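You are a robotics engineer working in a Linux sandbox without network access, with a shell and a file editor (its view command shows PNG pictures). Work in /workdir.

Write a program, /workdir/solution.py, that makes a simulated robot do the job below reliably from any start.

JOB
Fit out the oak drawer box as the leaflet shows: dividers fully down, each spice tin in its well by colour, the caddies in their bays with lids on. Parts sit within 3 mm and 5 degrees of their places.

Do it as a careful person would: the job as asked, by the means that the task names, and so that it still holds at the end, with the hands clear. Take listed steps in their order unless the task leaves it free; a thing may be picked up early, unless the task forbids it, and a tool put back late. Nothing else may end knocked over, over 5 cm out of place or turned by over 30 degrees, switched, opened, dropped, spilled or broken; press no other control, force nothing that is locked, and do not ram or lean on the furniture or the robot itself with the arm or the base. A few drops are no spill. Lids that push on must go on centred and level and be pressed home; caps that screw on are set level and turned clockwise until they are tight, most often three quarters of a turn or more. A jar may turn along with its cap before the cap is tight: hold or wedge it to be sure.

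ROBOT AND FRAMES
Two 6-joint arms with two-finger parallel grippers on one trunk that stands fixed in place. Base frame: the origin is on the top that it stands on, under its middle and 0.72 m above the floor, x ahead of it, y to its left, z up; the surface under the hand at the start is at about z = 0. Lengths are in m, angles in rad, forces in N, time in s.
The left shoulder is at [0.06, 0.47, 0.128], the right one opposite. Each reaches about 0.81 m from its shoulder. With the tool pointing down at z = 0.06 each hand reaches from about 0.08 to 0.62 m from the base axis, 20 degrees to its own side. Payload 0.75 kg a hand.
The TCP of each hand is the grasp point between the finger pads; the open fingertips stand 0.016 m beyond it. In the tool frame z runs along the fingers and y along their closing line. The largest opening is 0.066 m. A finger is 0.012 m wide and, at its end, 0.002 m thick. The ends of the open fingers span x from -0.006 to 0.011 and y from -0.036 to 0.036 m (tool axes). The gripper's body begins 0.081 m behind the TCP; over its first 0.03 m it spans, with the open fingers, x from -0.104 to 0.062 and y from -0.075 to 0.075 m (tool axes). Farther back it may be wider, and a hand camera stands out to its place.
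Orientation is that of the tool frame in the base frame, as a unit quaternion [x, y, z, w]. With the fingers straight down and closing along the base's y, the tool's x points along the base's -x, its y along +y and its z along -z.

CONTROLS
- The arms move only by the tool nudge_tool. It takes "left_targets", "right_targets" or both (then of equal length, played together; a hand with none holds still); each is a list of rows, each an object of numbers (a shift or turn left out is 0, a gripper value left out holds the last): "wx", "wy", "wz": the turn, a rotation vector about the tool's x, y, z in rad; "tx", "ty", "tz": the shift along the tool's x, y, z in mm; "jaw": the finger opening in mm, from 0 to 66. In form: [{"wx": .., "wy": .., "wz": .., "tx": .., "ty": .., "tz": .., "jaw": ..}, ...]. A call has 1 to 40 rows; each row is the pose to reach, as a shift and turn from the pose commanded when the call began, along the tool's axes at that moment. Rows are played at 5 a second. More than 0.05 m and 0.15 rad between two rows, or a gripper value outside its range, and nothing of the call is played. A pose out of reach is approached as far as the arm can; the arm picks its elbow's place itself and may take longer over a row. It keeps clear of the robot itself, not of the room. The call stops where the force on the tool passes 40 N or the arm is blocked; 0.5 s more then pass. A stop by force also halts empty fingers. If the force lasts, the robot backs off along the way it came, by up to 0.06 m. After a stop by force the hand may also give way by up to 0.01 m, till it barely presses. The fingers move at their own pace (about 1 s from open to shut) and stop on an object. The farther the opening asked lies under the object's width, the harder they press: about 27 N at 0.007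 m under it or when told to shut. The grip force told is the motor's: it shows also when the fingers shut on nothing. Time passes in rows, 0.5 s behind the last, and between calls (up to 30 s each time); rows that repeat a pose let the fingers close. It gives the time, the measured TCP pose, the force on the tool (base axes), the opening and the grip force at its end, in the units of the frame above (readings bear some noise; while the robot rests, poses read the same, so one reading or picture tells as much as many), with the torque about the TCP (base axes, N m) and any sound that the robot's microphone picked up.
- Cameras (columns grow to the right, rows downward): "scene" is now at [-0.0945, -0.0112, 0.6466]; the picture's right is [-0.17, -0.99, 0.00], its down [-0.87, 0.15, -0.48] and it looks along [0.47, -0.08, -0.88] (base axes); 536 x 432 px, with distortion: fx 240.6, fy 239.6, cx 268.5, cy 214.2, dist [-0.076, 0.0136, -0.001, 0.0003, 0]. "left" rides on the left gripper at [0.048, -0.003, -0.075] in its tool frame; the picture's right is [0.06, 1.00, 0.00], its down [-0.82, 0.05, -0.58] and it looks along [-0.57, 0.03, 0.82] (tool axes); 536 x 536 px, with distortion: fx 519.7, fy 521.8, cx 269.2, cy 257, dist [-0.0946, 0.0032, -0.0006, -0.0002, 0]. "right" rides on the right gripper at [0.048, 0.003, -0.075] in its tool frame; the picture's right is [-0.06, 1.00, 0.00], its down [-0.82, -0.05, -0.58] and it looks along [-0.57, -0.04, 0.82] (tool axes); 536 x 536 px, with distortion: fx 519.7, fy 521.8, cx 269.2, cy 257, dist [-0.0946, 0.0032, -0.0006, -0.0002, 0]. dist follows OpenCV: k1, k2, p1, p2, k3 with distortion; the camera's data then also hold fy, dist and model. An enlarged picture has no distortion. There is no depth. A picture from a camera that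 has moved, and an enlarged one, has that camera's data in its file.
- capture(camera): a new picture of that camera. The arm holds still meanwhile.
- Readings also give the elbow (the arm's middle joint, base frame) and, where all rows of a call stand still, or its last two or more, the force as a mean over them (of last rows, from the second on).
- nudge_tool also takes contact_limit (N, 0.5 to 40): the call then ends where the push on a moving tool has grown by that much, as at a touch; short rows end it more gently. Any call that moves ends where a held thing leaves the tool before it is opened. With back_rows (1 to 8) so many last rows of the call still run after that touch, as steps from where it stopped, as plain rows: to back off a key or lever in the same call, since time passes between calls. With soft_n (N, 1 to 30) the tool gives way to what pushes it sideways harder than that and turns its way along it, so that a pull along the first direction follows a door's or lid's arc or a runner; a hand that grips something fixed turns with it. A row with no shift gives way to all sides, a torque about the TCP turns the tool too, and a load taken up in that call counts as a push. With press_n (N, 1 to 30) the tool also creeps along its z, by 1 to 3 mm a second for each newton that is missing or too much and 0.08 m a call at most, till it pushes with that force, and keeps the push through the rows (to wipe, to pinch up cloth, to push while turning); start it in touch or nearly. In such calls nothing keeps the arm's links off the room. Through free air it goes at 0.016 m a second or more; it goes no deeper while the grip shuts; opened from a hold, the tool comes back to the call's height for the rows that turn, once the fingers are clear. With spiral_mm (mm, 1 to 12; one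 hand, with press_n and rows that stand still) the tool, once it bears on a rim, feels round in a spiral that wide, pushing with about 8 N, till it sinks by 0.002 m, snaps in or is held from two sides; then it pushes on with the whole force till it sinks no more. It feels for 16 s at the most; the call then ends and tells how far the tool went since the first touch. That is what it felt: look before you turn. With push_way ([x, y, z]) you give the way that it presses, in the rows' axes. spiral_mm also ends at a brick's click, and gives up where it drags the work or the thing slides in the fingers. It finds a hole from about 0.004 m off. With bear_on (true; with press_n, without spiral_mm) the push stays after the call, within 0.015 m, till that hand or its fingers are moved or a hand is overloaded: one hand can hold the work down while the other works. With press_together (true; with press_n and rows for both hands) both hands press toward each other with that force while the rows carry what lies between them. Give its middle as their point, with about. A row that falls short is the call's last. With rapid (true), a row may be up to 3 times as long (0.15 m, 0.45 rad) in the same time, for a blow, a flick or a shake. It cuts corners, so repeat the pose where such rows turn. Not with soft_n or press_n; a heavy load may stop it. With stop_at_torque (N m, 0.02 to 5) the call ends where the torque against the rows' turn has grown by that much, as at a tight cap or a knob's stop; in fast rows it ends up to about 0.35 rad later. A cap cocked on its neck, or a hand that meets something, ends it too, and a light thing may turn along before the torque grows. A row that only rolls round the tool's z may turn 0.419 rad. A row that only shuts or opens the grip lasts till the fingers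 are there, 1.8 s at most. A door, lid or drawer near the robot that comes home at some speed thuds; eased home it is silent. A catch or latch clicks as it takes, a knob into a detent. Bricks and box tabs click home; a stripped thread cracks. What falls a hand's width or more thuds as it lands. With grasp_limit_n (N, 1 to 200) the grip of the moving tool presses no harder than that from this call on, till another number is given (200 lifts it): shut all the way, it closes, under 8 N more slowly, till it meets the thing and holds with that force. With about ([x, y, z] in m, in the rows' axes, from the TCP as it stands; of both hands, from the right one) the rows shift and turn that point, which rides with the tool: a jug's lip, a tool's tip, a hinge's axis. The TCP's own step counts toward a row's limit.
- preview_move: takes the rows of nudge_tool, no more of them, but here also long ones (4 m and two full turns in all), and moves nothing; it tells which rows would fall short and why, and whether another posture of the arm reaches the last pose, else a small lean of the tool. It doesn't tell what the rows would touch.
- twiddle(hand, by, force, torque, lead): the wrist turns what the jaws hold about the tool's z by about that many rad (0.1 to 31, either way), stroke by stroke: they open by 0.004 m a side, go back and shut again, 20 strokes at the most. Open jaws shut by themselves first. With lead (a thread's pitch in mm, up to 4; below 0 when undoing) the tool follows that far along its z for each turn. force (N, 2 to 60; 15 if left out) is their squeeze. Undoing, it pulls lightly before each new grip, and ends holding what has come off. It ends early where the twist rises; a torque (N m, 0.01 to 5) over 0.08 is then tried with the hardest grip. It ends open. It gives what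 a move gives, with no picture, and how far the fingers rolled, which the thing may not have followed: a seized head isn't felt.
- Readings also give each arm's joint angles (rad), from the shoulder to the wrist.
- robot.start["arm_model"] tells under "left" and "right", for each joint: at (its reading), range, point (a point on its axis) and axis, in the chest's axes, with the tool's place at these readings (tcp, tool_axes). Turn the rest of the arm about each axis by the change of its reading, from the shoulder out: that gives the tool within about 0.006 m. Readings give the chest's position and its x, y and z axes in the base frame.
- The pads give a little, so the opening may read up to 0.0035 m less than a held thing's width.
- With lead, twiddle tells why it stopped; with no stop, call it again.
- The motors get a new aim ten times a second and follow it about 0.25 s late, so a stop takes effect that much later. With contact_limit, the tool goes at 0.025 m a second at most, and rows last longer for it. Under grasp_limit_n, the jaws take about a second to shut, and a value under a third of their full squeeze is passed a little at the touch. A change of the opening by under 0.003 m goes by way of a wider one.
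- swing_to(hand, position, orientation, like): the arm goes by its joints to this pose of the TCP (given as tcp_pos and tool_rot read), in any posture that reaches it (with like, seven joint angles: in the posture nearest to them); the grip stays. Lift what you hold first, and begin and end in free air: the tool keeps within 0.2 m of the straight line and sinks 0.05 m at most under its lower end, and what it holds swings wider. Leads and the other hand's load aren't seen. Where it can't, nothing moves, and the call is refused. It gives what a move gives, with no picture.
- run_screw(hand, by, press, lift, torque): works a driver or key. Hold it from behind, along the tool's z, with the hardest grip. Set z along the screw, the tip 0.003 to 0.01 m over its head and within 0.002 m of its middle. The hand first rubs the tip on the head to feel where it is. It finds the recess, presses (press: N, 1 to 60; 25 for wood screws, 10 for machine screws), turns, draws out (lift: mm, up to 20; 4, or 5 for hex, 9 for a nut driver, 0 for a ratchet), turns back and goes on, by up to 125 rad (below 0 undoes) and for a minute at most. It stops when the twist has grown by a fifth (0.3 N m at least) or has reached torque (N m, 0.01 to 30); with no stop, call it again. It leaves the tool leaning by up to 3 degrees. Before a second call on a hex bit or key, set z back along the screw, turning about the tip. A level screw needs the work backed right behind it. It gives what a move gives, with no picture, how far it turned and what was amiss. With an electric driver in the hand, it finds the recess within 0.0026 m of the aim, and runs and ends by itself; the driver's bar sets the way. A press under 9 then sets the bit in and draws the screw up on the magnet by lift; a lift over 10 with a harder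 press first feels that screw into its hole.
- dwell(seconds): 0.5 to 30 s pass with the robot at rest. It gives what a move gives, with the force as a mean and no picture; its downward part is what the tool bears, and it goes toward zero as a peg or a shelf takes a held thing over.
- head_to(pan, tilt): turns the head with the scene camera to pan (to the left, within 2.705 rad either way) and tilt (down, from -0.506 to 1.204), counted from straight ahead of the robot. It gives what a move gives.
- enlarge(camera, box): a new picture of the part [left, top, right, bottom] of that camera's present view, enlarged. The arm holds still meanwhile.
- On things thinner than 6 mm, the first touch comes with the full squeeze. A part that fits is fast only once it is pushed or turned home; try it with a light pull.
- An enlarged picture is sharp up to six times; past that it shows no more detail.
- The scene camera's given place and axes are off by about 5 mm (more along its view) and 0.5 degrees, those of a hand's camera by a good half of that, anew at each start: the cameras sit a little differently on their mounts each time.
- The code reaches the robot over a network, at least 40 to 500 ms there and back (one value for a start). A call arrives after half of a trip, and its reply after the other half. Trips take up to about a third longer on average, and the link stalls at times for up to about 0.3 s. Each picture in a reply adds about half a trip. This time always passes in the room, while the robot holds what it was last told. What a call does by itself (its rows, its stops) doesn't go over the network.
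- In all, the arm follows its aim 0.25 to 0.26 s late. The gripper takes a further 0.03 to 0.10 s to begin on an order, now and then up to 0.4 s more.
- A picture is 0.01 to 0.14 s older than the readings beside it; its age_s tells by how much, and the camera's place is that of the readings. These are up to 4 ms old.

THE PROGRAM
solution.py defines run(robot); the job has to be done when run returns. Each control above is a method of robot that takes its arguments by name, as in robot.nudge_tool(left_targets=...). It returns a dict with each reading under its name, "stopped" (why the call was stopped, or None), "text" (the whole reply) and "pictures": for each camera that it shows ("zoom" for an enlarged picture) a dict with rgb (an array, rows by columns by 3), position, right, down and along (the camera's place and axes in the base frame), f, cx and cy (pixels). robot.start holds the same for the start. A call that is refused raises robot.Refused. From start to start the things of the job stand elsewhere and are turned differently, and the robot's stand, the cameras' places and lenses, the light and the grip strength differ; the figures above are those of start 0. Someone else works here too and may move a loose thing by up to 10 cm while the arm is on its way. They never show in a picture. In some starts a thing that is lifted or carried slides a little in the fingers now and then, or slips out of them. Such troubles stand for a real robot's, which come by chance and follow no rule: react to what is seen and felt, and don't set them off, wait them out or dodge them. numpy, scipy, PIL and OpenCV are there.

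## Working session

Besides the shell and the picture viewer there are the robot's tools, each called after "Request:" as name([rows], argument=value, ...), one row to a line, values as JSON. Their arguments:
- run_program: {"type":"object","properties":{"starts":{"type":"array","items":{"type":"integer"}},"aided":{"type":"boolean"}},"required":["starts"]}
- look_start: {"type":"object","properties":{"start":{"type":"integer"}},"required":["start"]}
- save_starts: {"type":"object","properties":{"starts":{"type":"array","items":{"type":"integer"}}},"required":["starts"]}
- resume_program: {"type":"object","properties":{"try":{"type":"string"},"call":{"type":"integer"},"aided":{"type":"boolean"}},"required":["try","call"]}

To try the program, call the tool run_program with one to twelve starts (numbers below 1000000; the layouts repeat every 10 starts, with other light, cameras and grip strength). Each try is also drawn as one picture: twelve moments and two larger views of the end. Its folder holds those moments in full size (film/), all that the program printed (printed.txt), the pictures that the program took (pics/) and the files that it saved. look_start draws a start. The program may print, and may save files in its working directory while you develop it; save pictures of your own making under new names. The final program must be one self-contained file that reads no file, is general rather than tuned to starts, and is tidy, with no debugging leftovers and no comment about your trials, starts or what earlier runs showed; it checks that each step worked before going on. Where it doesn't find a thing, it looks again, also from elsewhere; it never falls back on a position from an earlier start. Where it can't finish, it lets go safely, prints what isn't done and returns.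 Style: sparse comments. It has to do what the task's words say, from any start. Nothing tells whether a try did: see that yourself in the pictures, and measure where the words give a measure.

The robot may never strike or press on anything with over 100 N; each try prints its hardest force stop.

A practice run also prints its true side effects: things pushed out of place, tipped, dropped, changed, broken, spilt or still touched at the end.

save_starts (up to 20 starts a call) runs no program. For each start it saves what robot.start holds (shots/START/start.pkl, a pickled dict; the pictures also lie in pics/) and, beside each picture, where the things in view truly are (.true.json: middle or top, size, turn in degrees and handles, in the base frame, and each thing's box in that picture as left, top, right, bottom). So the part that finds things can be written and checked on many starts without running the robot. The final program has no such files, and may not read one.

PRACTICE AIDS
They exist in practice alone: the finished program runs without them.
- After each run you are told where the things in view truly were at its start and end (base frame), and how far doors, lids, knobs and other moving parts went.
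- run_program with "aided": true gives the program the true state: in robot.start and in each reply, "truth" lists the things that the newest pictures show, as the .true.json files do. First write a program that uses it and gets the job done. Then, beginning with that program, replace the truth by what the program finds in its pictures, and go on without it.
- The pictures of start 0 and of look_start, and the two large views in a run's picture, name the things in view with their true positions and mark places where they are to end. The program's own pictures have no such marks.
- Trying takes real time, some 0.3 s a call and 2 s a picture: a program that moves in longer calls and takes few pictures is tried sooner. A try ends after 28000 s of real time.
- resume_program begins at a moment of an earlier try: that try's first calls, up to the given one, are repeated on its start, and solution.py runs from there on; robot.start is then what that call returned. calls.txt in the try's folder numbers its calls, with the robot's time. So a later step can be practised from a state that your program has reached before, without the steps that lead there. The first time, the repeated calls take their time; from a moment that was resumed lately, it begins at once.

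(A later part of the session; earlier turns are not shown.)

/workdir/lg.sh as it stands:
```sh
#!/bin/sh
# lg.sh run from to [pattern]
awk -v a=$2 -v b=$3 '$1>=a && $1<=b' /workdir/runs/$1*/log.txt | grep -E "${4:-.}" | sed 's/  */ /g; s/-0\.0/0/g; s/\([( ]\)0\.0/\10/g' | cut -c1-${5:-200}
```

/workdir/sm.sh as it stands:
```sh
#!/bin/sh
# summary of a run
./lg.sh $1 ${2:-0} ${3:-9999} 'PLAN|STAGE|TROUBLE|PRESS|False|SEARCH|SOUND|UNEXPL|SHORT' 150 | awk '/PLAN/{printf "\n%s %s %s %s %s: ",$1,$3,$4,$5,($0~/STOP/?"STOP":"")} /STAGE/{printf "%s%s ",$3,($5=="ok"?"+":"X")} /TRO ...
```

Request:
run_program(starts=[91,93,94,96,97,98,112,119], aided=true)

```text
start 91: the program ran to its end; ended at 505 s after 157 calls; force stops 0; side effects: none; picture: runs/028_start91/film.png
truly, at the start (base frame, m): oak drawer box middle [0.271, -0.119, 0.039], turned -96.0 degrees; dark grooved divider middle [0.355, 0.095, 0.026], turned -90.0 degrees; twin slot divider middle [0.355, 0.135, 0.026], turned 0.0 degrees; cross divider middle [0.355, 0.215, 0.026], turned -90.0 degrees; cross divider middle [0.355, 0.175, 0.026], turned -90.0 degrees; dark spice rack middle [0.306, -0.348, 0.011], turned -89.0 degrees; red paprika tin middle [0.486, -0.405, 0.03], turned -108.0 degrees; yellow turmeric tin middle [0.238, -0.501, 0.03], turned 2.0 degrees; green oregano tin middle [0.412, -0.439, 0.03], turned -97.0 degrees; white salt tin middle [0.335, -0.496, 0.03], turned -2.0 degrees; black pepper tin middle [0.274, -0.438, 0.03], turned -89.0 degrees; oak caddy middle [0.375, 0.451, 0.027], turned -73.0 degrees; caddy lid middle [0.441, -0.51, 0.013], turned -92.0 degrees; oak caddy middle [0.445, 0.344, 0.027], turned 125.0 degrees; caddy lid middle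 [0.381, -0.612, 0.013], turned -108.0 degrees; oak caddy middle [0.258, 0.414, 0.027], turned 14.0 degrees
truly, at the end (base frame, m): oak drawer box middle [0.283, -0.121, 0.039], turned -101.0 degrees; dark grooved divider middle [0.375, 0.042, 0.006], turned 89.0 degrees; twin slot divider middle [0.355, 0.135, 0.026], turned 0.0 degrees; cross divider middle [0.355, 0.215, 0.026], turned -90.0 degrees; cross divider middle [0.355, 0.175, 0.026], turned -90.0 degrees; dark spice rack middle [0.306, -0.348, 0.011], turned -89.0 degrees; red paprika tin middle [0.486, -0.405, 0.03], turned -108.0 degrees; yellow turmeric tin middle [0.238, -0.501, 0.03], turned 2.0 degrees; green oregano tin middle [0.412, -0.439, 0.03], turned -97.0 degrees; white salt tin middle [0.335, -0.496, 0.03], turned -2.0 degrees; black pepper tin middle [0.274, -0.438, 0.03], turned -89.0 degrees; oak caddy middle [0.375, 0.451, 0.027], turned -73.0 degrees; caddy lid middle [0.441, -0.51, 0.013], turned -92.0 degrees; oak caddy middle [0.445, 0.344, 0.027], turned 125.0 degrees; caddy lid middle [0.381, -0.612, 0.013], turned -108.0 degrees; oak caddy middle [0.258, 0.414, 0.027], turned 14.0 degrees
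dark divider: let go for practice
dark divider: no way to grip it
dark divider: no way to grip it
dark divider: no way to grip it
dark divider: no way to grip it
Not done: dark divider, twin divider, cross divider 1, cross divider 2, rack, black tin, white tin, green tin, yellow tin, red tin, caddy 1, caddy 2, caddy 3, lid 1, lid 2, lid 3
real 717 robot 505 pics 98 calls 157

start 93: the program ran to its end; ended at 805 s after 330 calls; force stops 0; side effects: none; picture: runs/028_start93/film.png
truly, at the start (base frame, m): oak drawer box middle [0.342, -0.032, 0.039], turned -92.0 degrees; dark grooved divider middle [0.355, 0.195, 0.026], turned -90.0 degrees; twin slot divider middle [0.355, 0.235, 0.026], turned 0.0 degrees; cross divider middle [0.355, 0.315, 0.026], turned -90.0 degrees; cross divider middle [0.355, 0.275, 0.026], turned -90.0 degrees; dark spice rack middle [0.342, -0.234, 0.011], turned -90.0 degrees; red paprika tin middle [0.477, -0.386, 0.03], turned -110.0 degrees; yellow turmeric tin middle [0.228, -0.407, 0.03], turned 118.0 degrees; green oregano tin middle [0.407, -0.343, 0.03], turned 69.0 degrees; white salt tin middle [0.385, -0.441, 0.03], turned 127.0 degrees; black pepper tin middle [0.309, -0.345, 0.03], turned -121.0 degrees; oak caddy middle [0.349, 0.391, 0.027], turned 137.0 degrees; caddy lid middle [0.466, -0.478, 0.013], turned 168.0 degrees; oak caddy middle [0.235, 0.513, 0.027], turned 178.0 degrees; caddy lid middle [0.484, -0.584, 0.013], turned 87.0 degrees; oak caddy middle [0.393, 0.53, 0.027], turned -166.0 degrees
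truly, at the end (base frame, m): oak drawer box middle [0.342, -0.032, 0.039], turned -92.0 degrees; dark grooved divider middle [0.315, -0.098, 0.03], turned -92.0 degrees; twin slot divider middle [0.342, 0.001, 0.03], turned -92.0 degrees; cross divider middle [0.319, 0.034, 0.03], turned -92.0 degrees; cross divider middle [0.317, -0.031, 0.03], turned -92.0 degrees; dark spice rack middle [0.314, -0.131, 0.021], turned -92.0 degrees; red paprika tin middle [0.477, -0.386, 0.03], turned -110.0 degrees; yellow turmeric tin middle [0.228, -0.407, 0.03], turned 118.0 degrees; green oregano tin middle [0.407, -0.343, 0.03], turned 69.0 degrees; white salt tin middle [0.385, -0.441, 0.03], turned 127.0 degrees; black pepper tin middle [0.309, -0.345, 0.03], turned -121.0 degrees; oak caddy middle [0.349, 0.391, 0.027], turned 137.0 degrees; caddy lid middle [0.466, -0.478, 0.013], turned 168.0 degrees; oak caddy middle [0.235, 0.513, 0.027], turned 178.0 degrees; caddy lid middle [0.484, -0.584, 0.013], turned 87.0 degrees; oak caddy middle [0.393, 0.53, 0.027], turned -166.0 degrees
dark divider: let go for practice
cross divider 1: let go for practice
cross divider 1: no way to grip it
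None)
<run_path>._Cap: enough

real 913 robot 803 pics 155 calls 330

start 94: the program ran to its end; ended at 707 s after 347 calls; force stops 0; side effects: none; picture: runs/028_start94/film.png
truly, at the start (base frame, m): oak drawer box middle [0.314, -0.133, 0.039], turned -1.0 degrees; dark grooved divider middle [0.355, 0.095, 0.026], turned -90.0 degrees; twin slot divider middle [0.355, 0.135, 0.026], turned 0.0 degrees; cross divider middle [0.355, 0.215, 0.026], turned -90.0 degrees; cross divider middle [0.355, 0.175, 0.026], turned -90.0 degrees; dark spice rack middle [0.355, -0.335, 0.011], turned -90.0 degrees; red paprika tin middle [0.394, -0.416, 0.03], turned -173.0 degrees; yellow turmeric tin middle [0.117, -0.355, 0.03], turned -90.0 degrees; green oregano tin middle [0.228, -0.444, 0.03], turned 81.0 degrees; white salt tin middle [0.302, -0.556, 0.03], turned 68.0 degrees; black pepper tin middle [0.187, -0.376, 0.03], turned -43.0 degrees; oak caddy middle [0.56, 0.291, 0.027], turned -136.0 degrees; caddy lid middle [0.448, -0.486, 0.013], turned -86.0 degrees; oak caddy middle [0.406, 0.321, 0.027], turned 55.0 degrees; caddy lid middle [0.438, -0.621, 0.013], turned -91.0 degrees; oak caddy middle [0.203, 0.381, 0.027], turned 146.0 degrees
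truly, at the end (base frame, m): oak drawer box middle [0.314, -0.133, 0.039], turned -1.0 degrees; dark grooved divider middle [0.38, -0.16, 0.03], turned -1.0 degrees; twin slot divider middle [0.28, -0.134, 0.03], turned -1.0 degrees; cross divider middle [0.313, -0.158, 0.03], turned -1.0 degrees; cross divider middle [0.246, -0.157, 0.03], turned -1.0 degrees; dark spice rack middle [0.413, -0.161, 0.021], turned 179.0 degrees; red paprika tin middle [0.394, -0.416, 0.03], turned -173.0 degrees; yellow turmeric tin middle [0.117, -0.355, 0.03], turned -90.0 degrees; green oregano tin middle [0.228, -0.444, 0.03], turned 81.0 degrees; white salt tin middle [0.302, -0.556, 0.03], turned 68.0 degrees; black pepper tin middle [0.187, -0.376, 0.03], turned -43.0 degrees; oak caddy middle [0.56, 0.291, 0.027], turned -136.0 degrees; caddy lid middle [0.448, -0.486, 0.013], turned -86.0 degrees; oak caddy middle [0.406, 0.321, 0.027], turned 55.0 degrees; caddy lid middle [0.438, -0.621, 0.013], turned -91.0 degrees; oak caddy middle [0.203, 0.381, 0.027], turned 146.0 degrees
dark divider: let go for practice
dark divider: no way to grip it
twin divider: let go for practice
rack: let go for practice
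None)
<run_path>._Cap: enough

real 829 robot 706 pics 160 calls 347

start 96: the program ran to its end; ended at 572 s after 298 calls; force stops 0; side effects: none; picture: runs/028_start96/film.png
truly, at the start (base frame, m): oak drawer box middle [0.265, -0.12, 0.039], turned -90.0 degrees; dark grooved divider middle [0.255, 0.095, 0.026], turned -90.0 degrees; twin slot divider middle [0.255, 0.135, 0.026], turned 0.0 degrees; cross divider middle [0.255, 0.215, 0.026], turned -90.0 degrees; cross divider middle [0.255, 0.175, 0.026], turned -90.0 degrees; dark spice rack middle [0.18, -0.324, 0.011], turned -94.0 degrees; red paprika tin middle [0.368, -0.344, 0.03], turned -88.0 degrees; yellow turmeric tin middle [0.191, -0.516, 0.03], turned 123.0 degrees; green oregano tin middle [0.21, -0.42, 0.03], turned 9.0 degrees; white salt tin middle [0.273, -0.557, 0.03], turned 149.0 degrees; black pepper tin middle [0.018, -0.315, 0.03], turned 109.0 degrees; oak caddy middle [0.059, 0.246, 0.027], turned -118.0 degrees; caddy lid middle [0.305, -0.436, 0.013], turned -59.0 degrees; oak caddy middle [0.44, 0.315, 0.027], turned -66.0 degrees; caddy lid middle [0.37, -0.608, 0.013], turned -158.0 degrees; oak caddy middle [0.27, 0.29, 0.027], turned 119.0 degrees
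truly, at the end (base frame, m): oak drawer box middle [0.265, -0.12, 0.039], turned -90.0 degrees; dark grooved divider middle [0.24, -0.186, 0.03], turned -90.0 degrees; twin slot divider middle [0.264, -0.086, 0.03], turned -90.0 degrees; cross divider middle [0.241, -0.12, 0.03], turned -90.0 degrees; cross divider middle [0.24, -0.053, 0.03], turned -90.0 degrees; dark spice rack middle [0.24, -0.22, 0.021], turned -90.0 degrees; red paprika tin middle [0.368, -0.344, 0.03], turned -88.0 degrees; yellow turmeric tin middle [0.191, -0.516, 0.03], turned 123.0 degrees; green oregano tin middle [0.21, -0.42, 0.03], turned 9.0 degrees; white salt tin middle [0.273, -0.557, 0.03], turned 149.0 degrees; black pepper tin middle [0.018, -0.315, 0.03], turned 109.0 degrees; oak caddy middle [0.059, 0.246, 0.027], turned -118.0 degrees; caddy lid middle [0.305, -0.436, 0.013], turned -59.0 degrees; oak caddy middle [0.44, 0.315, 0.027], turned -66.0 degrees; caddy lid middle [0.37, -0.608, 0.013], turned -158.0 degrees; oak caddy middle [0.27, 0.29, 0.027], turned 119.0 degrees
dark divider: let go for practice
cross divider 2: let go for practice
None)
<run_path>._Cap: enough

real 687 robot 572 pics 138 calls 298

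start 97: the program ran to its end; ended at 652 s after 276 calls; force stops 0; side effects: none; picture: runs/028_start97/film.png
truly, at the start (base frame, m): oak drawer box middle [0.337, -0.098, 0.039], turned -92.0 degrees; dark grooved divider middle [0.355, 0.095, 0.026], turned -90.0 degrees; twin slot divider middle [0.355, 0.135, 0.026], turned 0.0 degrees; cross divider middle [0.355, 0.215, 0.026], turned -90.0 degrees; cross divider middle [0.355, 0.175, 0.026], turned -90.0 degrees; dark spice rack middle [0.3, -0.311, 0.012], turned -88.0 degrees; red paprika tin middle [0.46, -0.351, 0.03], turned -119.0 degrees; yellow turmeric tin middle [0.218, -0.517, 0.03], turned -23.0 degrees; green oregano tin middle [0.386, -0.387, 0.03], turned -72.0 degrees; white salt tin middle [0.358, -0.478, 0.03], turned -145.0 degrees; black pepper tin middle [0.29, -0.492, 0.03], turned 109.0 degrees; oak caddy middle [0.288, 0.284, 0.027], turned -103.0 degrees; caddy lid middle [0.468, -0.48, 0.013], turned -73.0 degrees; oak caddy middle [0.541, 0.354, 0.027], turned 19.0 degrees; caddy lid middle [0.316, -0.63, 0.013], turned -168.0 degrees; oak caddy middle [0.308, 0.445, 0.027], turned 31.0 degrees
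truly, at the end (base frame, m): oak drawer box middle [0.337, -0.098, 0.039], turned -92.0 degrees; dark grooved divider middle [0.31, -0.163, 0.03], turned -92.0 degrees; twin slot divider middle [0.337, -0.064, 0.03], turned -92.0 degrees; cross divider middle [0.313, -0.098, 0.03], turned -92.0 degrees; cross divider middle [0.315, -0.031, 0.03], turned -92.0 degrees; dark spice rack middle [0.309, -0.196, 0.021], turned -92.0 degrees; red paprika tin middle [0.46, -0.351, 0.03], turned -119.0 degrees; yellow turmeric tin middle [0.218, -0.517, 0.03], turned -23.0 degrees; green oregano tin middle [0.386, -0.387, 0.03], turned -72.0 degrees; white salt tin middle [0.358, -0.478, 0.03], turned -145.0 degrees; black pepper tin middle [0.29, -0.492, 0.03], turned 109.0 degrees; oak caddy middle [0.288, 0.284, 0.027], turned -103.0 degrees; caddy lid middle [0.468, -0.48, 0.013], turned -73.0 degrees; oak caddy middle [0.541, 0.354, 0.027], turned 19.0 degrees; caddy lid middle [0.316, -0.63, 0.013], turned -168.0 degrees; oak caddy middle [0.308, 0.445, 0.027], turned 31.0 degrees
dark divider: let go for practice
twin divider: let go for practice
None)
<run_path>._Cap: enough

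real 716 robot 650 pics 135 calls 276

start 98: the program ran to its end; ended at 461 s after 250 calls; force stops 0; side effects: od cross0 is still touched; picture: runs/028_start98/film.png
truly, at the start (base frame, m): oak drawer box middle [0.349, -0.123, 0.039], turned 174.0 degrees; dark grooved divider middle [0.355, 0.095, 0.026], turned -90.0 degrees; twin slot divider middle [0.355, 0.135, 0.026], turned 0.0 degrees; cross divider middle [0.355, 0.215, 0.026], turned -90.0 degrees; cross divider middle [0.355, 0.175, 0.026], turned -90.0 degrees; dark spice rack middle [0.347, -0.35, 0.011], turned -89.0 degrees; red paprika tin middle [0.443, -0.423, 0.03], turned -104.0 degrees; yellow turmeric tin middle [0.162, -0.36, 0.03], turned -43.0 degrees; green oregano tin middle [0.368, -0.456, 0.03], turned -85.0 degrees; white salt tin middle [0.326, -0.566, 0.03], turned 139.0 degrees; black pepper tin middle [0.249, -0.481, 0.03], turned 9.0 degrees; oak caddy middle [0.085, 0.297, 0.027], turned 6.0 degrees; caddy lid middle [0.423, -0.549, 0.013], turned 158.0 degrees; oak caddy middle [0.598, 0.25, 0.027], turned 44.0 degrees; caddy lid middle [0.452, -0.672, 0.013], turned 155.0 degrees; oak caddy middle [0.455, 0.314, 0.027], turned 5.0 degrees
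truly, at the end (base frame, m): oak drawer box middle [0.349, -0.123, 0.039], turned 174.0 degrees; dark grooved divider middle [0.285, -0.092, 0.03], turned 174.0 degrees; twin slot divider middle [0.383, -0.124, 0.03], turned 174.0 degrees; cross divider middle [0.209, -0.009, 0.221], turned 95.0 degrees; cross divider middle [0.351, -0.098, 0.03], turned 174.0 degrees; dark spice rack middle [0.347, -0.35, 0.011], turned -89.0 degrees; red paprika tin middle [0.443, -0.423, 0.03], turned -104.0 degrees; yellow turmeric tin middle [0.162, -0.36, 0.03], turned -43.0 degrees; green oregano tin middle [0.368, -0.456, 0.03], turned -85.0 degrees; white salt tin middle [0.326, -0.566, 0.03], turned 139.0 degrees; black pepper tin middle [0.249, -0.481, 0.03], turned 9.0 degrees; oak caddy middle [0.085, 0.297, 0.027], turned 6.0 degrees; caddy lid middle [0.423, -0.549, 0.013], turned 158.0 degrees; oak caddy middle [0.598, 0.25, 0.027], turned 44.0 degrees; caddy lid middle [0.452, -0.672, 0.013], turned 155.0 degrees; oak caddy middle [0.456, 0.319, 0.027], turned 3.0 degrees
dark divider: let go for practice
cross divider 2: let go for practice
cross divider 2: no way to grip it
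cross divider 2: no way to grip it
cross divider 2: no way to grip it
cross divider 2: no way to grip it
left arm: the left arm fell short
left arm: the left arm fell short
left arm: the left arm fell short
Not done: cross divider 2, rack, black tin, white tin, green tin, yellow tin, red tin, caddy 1, caddy 2, caddy 3, lid 1, lid 2, lid 3
real 562 robot 461 pics 119 calls 250

start 112: the program ran to its end; ended at 495 s after 153 calls; force stops 0; side effects: none; picture: runs/028_start112/film.png
truly, at the start (base frame, m): oak drawer box middle [0.306, -0.014, 0.039], turned -87.0 degrees; dark grooved divider middle [0.355, 0.195, 0.026], turned -90.0 degrees; twin slot divider middle [0.355, 0.235, 0.026], turned 0.0 degrees; cross divider middle [0.355, 0.315, 0.026], turned -90.0 degrees; cross divider middle [0.355, 0.275, 0.026], turned -90.0 degrees; dark spice rack middle [0.323, -0.23, 0.011], turned -86.0 degrees; red paprika tin middle [0.457, -0.334, 0.03], turned -89.0 degrees; yellow turmeric tin middle [0.201, -0.401, 0.03], turned -61.0 degrees; green oregano tin middle [0.323, -0.32, 0.03], turned 0.0 degrees; white salt tin middle [0.313, -0.425, 0.03], turned -40.0 degrees; black pepper tin middle [0.141, -0.246, 0.03], turned 84.0 degrees; oak caddy middle [0.361, 0.409, 0.027], turned -59.0 degrees; caddy lid middle [0.424, -0.44, 0.013], turned -94.0 degrees; oak caddy middle [0.573, 0.257, 0.027], turned 166.0 degrees; caddy lid middle [0.35, -0.563, 0.013], turned -54.0 degrees; oak caddy middle [0.467, 0.434, 0.027], turned -167.0 degrees
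truly, at the end (base frame, m): oak drawer box middle [0.348, -0.006, 0.039], turned -103.0 degrees; dark grooved divider middle [0.528, 0.143, 0.006], turned -178.0 degrees; twin slot divider middle [0.355, 0.235, 0.026], turned 0.0 degrees; cross divider middle [0.355, 0.315, 0.026], turned -90.0 degrees; cross divider middle [0.355, 0.275, 0.026], turned -90.0 degrees; dark spice rack middle [0.323, -0.23, 0.011], turned -86.0 degrees; red paprika tin middle [0.457, -0.334, 0.03], turned -89.0 degrees; yellow turmeric tin middle [0.201, -0.401, 0.03], turned -61.0 degrees; green oregano tin middle [0.323, -0.32, 0.03], turned 0.0 degrees; white salt tin middle [0.313, -0.425, 0.03], turned -40.0 degrees; black pepper tin middle [0.141, -0.246, 0.03], turned 84.0 degrees; oak caddy middle [0.361, 0.409, 0.027], turned -59.0 degrees; caddy lid middle [0.424, -0.44, 0.013], turned -94.0 degrees; oak caddy middle [0.573, 0.257, 0.027], turned 166.0 degrees; caddy lid middle [0.35, -0.563, 0.013], turned -54.0 degrees; oak caddy middle [0.467, 0.434, 0.027], turned -167.0 degrees
dark divider: let go for practice
dark divider: no way to grip it
dark divider: no way to grip it
dark divider: no way to grip it
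dark divider: no way to grip it
Not done: dark divider, twin divider, cross divider 1, cross divider 2, rack, black tin, white tin, green tin, yellow tin, red tin, caddy 1, caddy 2, caddy 3, lid 1, lid 2, lid 3
real 731 robot 495 pics 93 calls 153

start 119: the program did not end by itself; ended at 105 s after 65 calls; force stops 0; side effects: none; picture: runs/028_start119/film.png
truly, at the start (base frame, m): oak drawer box middle [0.282, -0.008, 0.039], turned -77.0 degrees; dark grooved divider middle [0.355, 0.195, 0.026], turned -90.0 degrees; twin slot divider middle [0.355, 0.235, 0.026], turned 0.0 degrees; cross divider middle [0.355, 0.315, 0.026], turned -90.0 degrees; cross divider middle [0.355, 0.275, 0.026], turned -90.0 degrees; dark spice rack middle [0.231, -0.243, 0.011], turned -87.0 degrees; red paprika tin middle [0.427, -0.317, 0.03], turned 14.0 degrees; yellow turmeric tin middle [0.221, -0.328, 0.03], turned 180.0 degrees; green oregano tin middle [0.359, -0.364, 0.03], turned -95.0 degrees; white salt tin middle [0.259, -0.402, 0.03], turned -87.0 degrees; black pepper tin middle [0.281, -0.329, 0.03], turned -92.0 degrees; oak caddy middle [0.479, 0.551, 0.027], turned 1.0 degrees; caddy lid middle [0.466, -0.419, 0.013], turned -89.0 degrees; oak caddy middle [0.558, -0.025, 0.027], turned -46.0 degrees; caddy lid middle [0.343, -0.547, 0.013], turned -137.0 degrees; oak caddy middle [0.251, 0.523, 0.027], turned 177.0 degrees
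truly, at the end (base frame, m): oak drawer box middle [0.282, -0.008, 0.039], turned -77.0 degrees; dark grooved divider middle [0.347, 0.183, 0.029], turned -90.0 degrees; twin slot divider middle [0.355, 0.235, 0.026], turned 0.0 degrees; cross divider middle [0.355, 0.315, 0.026], turned -90.0 degrees; cross divider middle [0.355, 0.275, 0.026], turned -90.0 degrees; dark spice rack middle [0.231, -0.243, 0.011], turned -87.0 degrees; red paprika tin middle [0.427, -0.317, 0.03], turned 14.0 degrees; yellow turmeric tin middle [0.221, -0.328, 0.03], turned 180.0 degrees; green oregano tin middle [0.359, -0.364, 0.03], turned -95.0 degrees; white salt tin middle [0.259, -0.402, 0.03], turned -87.0 degrees; black pepper tin middle [0.281, -0.329, 0.03], turned -92.0 degrees; oak caddy middle [0.479, 0.551, 0.027], turned 1.0 degrees; caddy lid middle [0.466, -0.419, 0.013], turned -89.0 degrees; oak caddy middle [0.558, -0.025, 0.027], turned -46.0 degrees; caddy lid middle [0.343, -0.547, 0.013], turned -137.0 degrees; oak caddy middle [0.251, 0.523, 0.027], turned 177.0 degrees
dark divider: let go for practice
```

```bash
cd /workdir; sed -i 's/ \/SEARCH\/{printf "search:%s ",$NF}//' sm.sh; for d in runs/028_*; do echo $d; ./sm.sh $(basename $d); done
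```

```text
runs/028_start112
47 dark divider L(0,-12,15|-30) : SOUND [57 let go for practice') ['(336] 
76 STROKE left (354 : [84 no way to grip it') ['(241 4] 
101 STROKE left (348 : [108 no way to grip it') ['(240 4] 
122 STROKE left (348 : [128 no way to grip it') ['(240 4] 
runs/028_start119
48 dark divider L(0,46,15|10) : [58 let go for practice') ['(408] 
runs/028_start91
52 dark divider L(0,-28,15|10) : [61 let go for practice') ['(332] 
80 STROKE left (366 : [87 no way to grip it') ['(240 4] 
107 STROKE left (371 : [112 no way to grip it') ['(241 4] 
126 STROKE left (369 : [133 no way to grip it') ['(241 4] 
runs/028_start93
47 dark divider L(0,-64,15|10) : [59 let go for practice') ['(290] UNEXPL 
161 cross divider 1 : [174 let go for practice') ['(364] UNEXPL 
196 STROKE left (364 : [201 no way to grip it') ['(241 4] UNEXPL 
runs/028_start94
48 dark divider L(0,46,15|10) : SOUND [57 let go for practice') ['(398] 
70 STROKE left (357 : [77 no way to grip it') ['(239 4] 
143 twin divider L(0,-56,15|-0) : [152 let go for practice') ['(304] 
294 rack R(0,0,6|-0) cost : SOUND [303 let go for practice') ['(240] 
runs/028_start96
48 dark divider R(0,-28,15|30) : SOUND [58 let go for practice') ['(235] 
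161 cross divider 1 : 54+ 19.5X WX WX 
197 cross divider 2 : [206 let go for practice') ['(330] 
runs/028_start97
49 dark divider L(0,-28,15|10) : [59 let go for practice') ['(330] 
109 twin divider L(0,-12,15|-20) : [118 let go for practice') ['(349] 
169 cross divider 1 : 54+ 19.5X WX WX NOTDONE PRESS 
runs/028_start98
50 dark divider L(0,-12,15|-20) : [60 let go for practice') ['(338] 
202 cross divider 2 : SOUND [211 let go for practice') ['(299] 
224 cross divider 2 : [233 no way to grip it') ['(374 2] [238 no way to grip it') ['(241 4] [242 no way to grip it') ['(241 4] [SHORT] [SHORT] [SHORT] 
```

```bash
cd /workdir && ls && cat build.sh && wc -l src/*.py && tail -30 runs/028_start119/log.txt && tail -5 runs/028_start119/printed.txt && tail -5 runs/028_start119/calls.txt
```

```text
build.sh
crop.py
dev.py
drops.py
edit.py
hooks.py
inject.py
lg.sh
mont.py
p2.sh
pics
pre.py
pv.py
rows.py
runs
shots
sm.sh
solution.py
src
start0
tmp
until.py
wedge.py
#!/bin/sh
cd /workdir; cat src/*.py $@ > solution.py; python -m pyflakes solution.py 2>/dev/null | grep -v "redefinition\|unused" ; python -c "import ast;ast.parse(open('solution.py').read())"; wc -l solution.py
   143 src/a_geom.py
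   363 src/b_vision.py
   149 src/c_parts.py
   173 src/d_find.py
   197 src/e_arm.py
   452 src/f_world.py
   436 src/g_plan.py
   532 src/h_job.py
  2445 total
  31     l move 33 err (0.4 -0.2 0.3)(0.2 -0.0 0.1) q (-4 -0 -2 2 -2 -6) F (-2 -1 -2) w0.0
  32     l grip 66.0 -> 66.0  0N
  33    fit 13 left(5.3 -2.5 4.3)(-2.4 1.1 -1.3) 0.2s
  33    fit 14 left(0.1 -0.1 1.2)(-0.3 -0.1 0.1) 0.2s
  33    fit 15 left(0.4 -0.7 0.6)(-0.3 -0.1 -0.1) 0.1s
  33    fit 16 left(-1.4 1.4 -0.8)(0.2 0.4 0.0) 0.1s
  35     r MOVE 24 err (-0.1 -0.5 -0.7)(-0.2 0.3 -0.3) q (-1 2 -0 -0 3 5) F (-0 0 -1) w66.0
  38     r MOVE 10 err (-0.2 -0.1 -1.7)(-0.2 0.1 0.1) q (1 3 2 -0 -1 -1) F (1 0 1) w49.9
  41     r MOVE 10 err (0.0 2.1 -0.3)(-0.0 0.0 -0.0) q (-0 7 -8 1 1 -0) F (0 4 2) w66.0
  43     r grip 0.0 -> 0.0  23N
  44     r move 31 err (-0.6 -0.5 -0.5)(-0.1 -0.0 0.0) q (-2 -2 2 -2 -1 -4) F (-1 0 1) w0.0
  45     r grip 66.0 -> 65.5  0N
  46    fit 17 right(4.0 2.5 -1.2)(-0.5 -3.8 2.9) 0.3s
  46    fit 18 right(-0.2 0.9 -0.6)(0.2 -0.2 -0.0) 0.1s
  46    fit 19 right(1.0 0.4 0.5)(-0.0 -0.0 0.0) 0.1s
  46    fit 20 right(-1.6 -0.1 0.8)(-0.2 0.2 -0.0) 0.1s
  47     l move 3 err (1.3 -0.3 1.1)(0.2 -0.3 -0.1) q (-6 1 -5 2 -3 -4) F (0 0 0) w66.0
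  48     r move 3 err (-0.0 -0.0 -1.2)(0.0 0.2 0.1) q (0 2 3 -1 -1 -1) F (-1 1 -2) w65.5
  48 INJECT plan ['dark divider', 'cross divider 2', 'rack']
  48 PLAN dark divider L(0,46,15|10) (360 50 105)0 R(0,-28,15|30)  cost 5.0 7.1s real 70 robot 72
  51     l MOVE 30 err (-0.2 -0.0 0.6)(-0.1 0.1 -0.1) q (0 -1 -1 -1 2 2) F (1 -1 1) w66.0
  52    fit 21 dark (0.1 0.2 0.1)(0.0 0.0 0.1)[110:95 q76] left(-0.1 -0.0 -2.0)(-0.1 0.0 0.1) twin (0.9 0.1 0.2)(0.0 0.0 0.1)[136:84 q62] cross(0.2 -0.0 -0.1)(0.0 0.0 0.2)[53:72 q46] cross(0.0 0.0 0.0)(0.0 0.0 0.0)[0:0 q0] 0.8s
  53     l move 4 err (0.6 -0.5 1.6)(-0.0 0.1 0.2) q (1 1 -8 -1 8 -3) F (-0 -1 -0) w29.9
  54     l move 4 err (0.1 -0.0 2.2)(-0.2 -0.2 -0.0) q (0 -6 1 -0 0 0) F (1 0 -0) w29.9
  55     l move 1 err (0.2 -0.1 -0.1)(-0.1 -0.1 0.0) q (0 -1 1 -0 -3 0) F (2 -2 0) w29.9
  56     l grip 0.0 -> 7.0  33N
  58 TROUBLE dark divider Dropped('let go for practice') ['(408 190 145)', '(240 -470 269)']
  59     l move 30 err (0.0 0.4 0.7)(0.1 -0.1 0.2) q (2 -1 -2 1 -0 -1) F (1 1 0) w38.0
  60     l grip 66.0 -> 65.8  0N
  64    fit 22 box(0.0 -0.1)(-0.0)[578:94 q71] 0.2s
dark divider: let go for practice
61 104.2 s enlarge
62 104.3 s enlarge
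63 104.4 s enlarge
64 104.5 s enlarge
65 104.9 s capture
```

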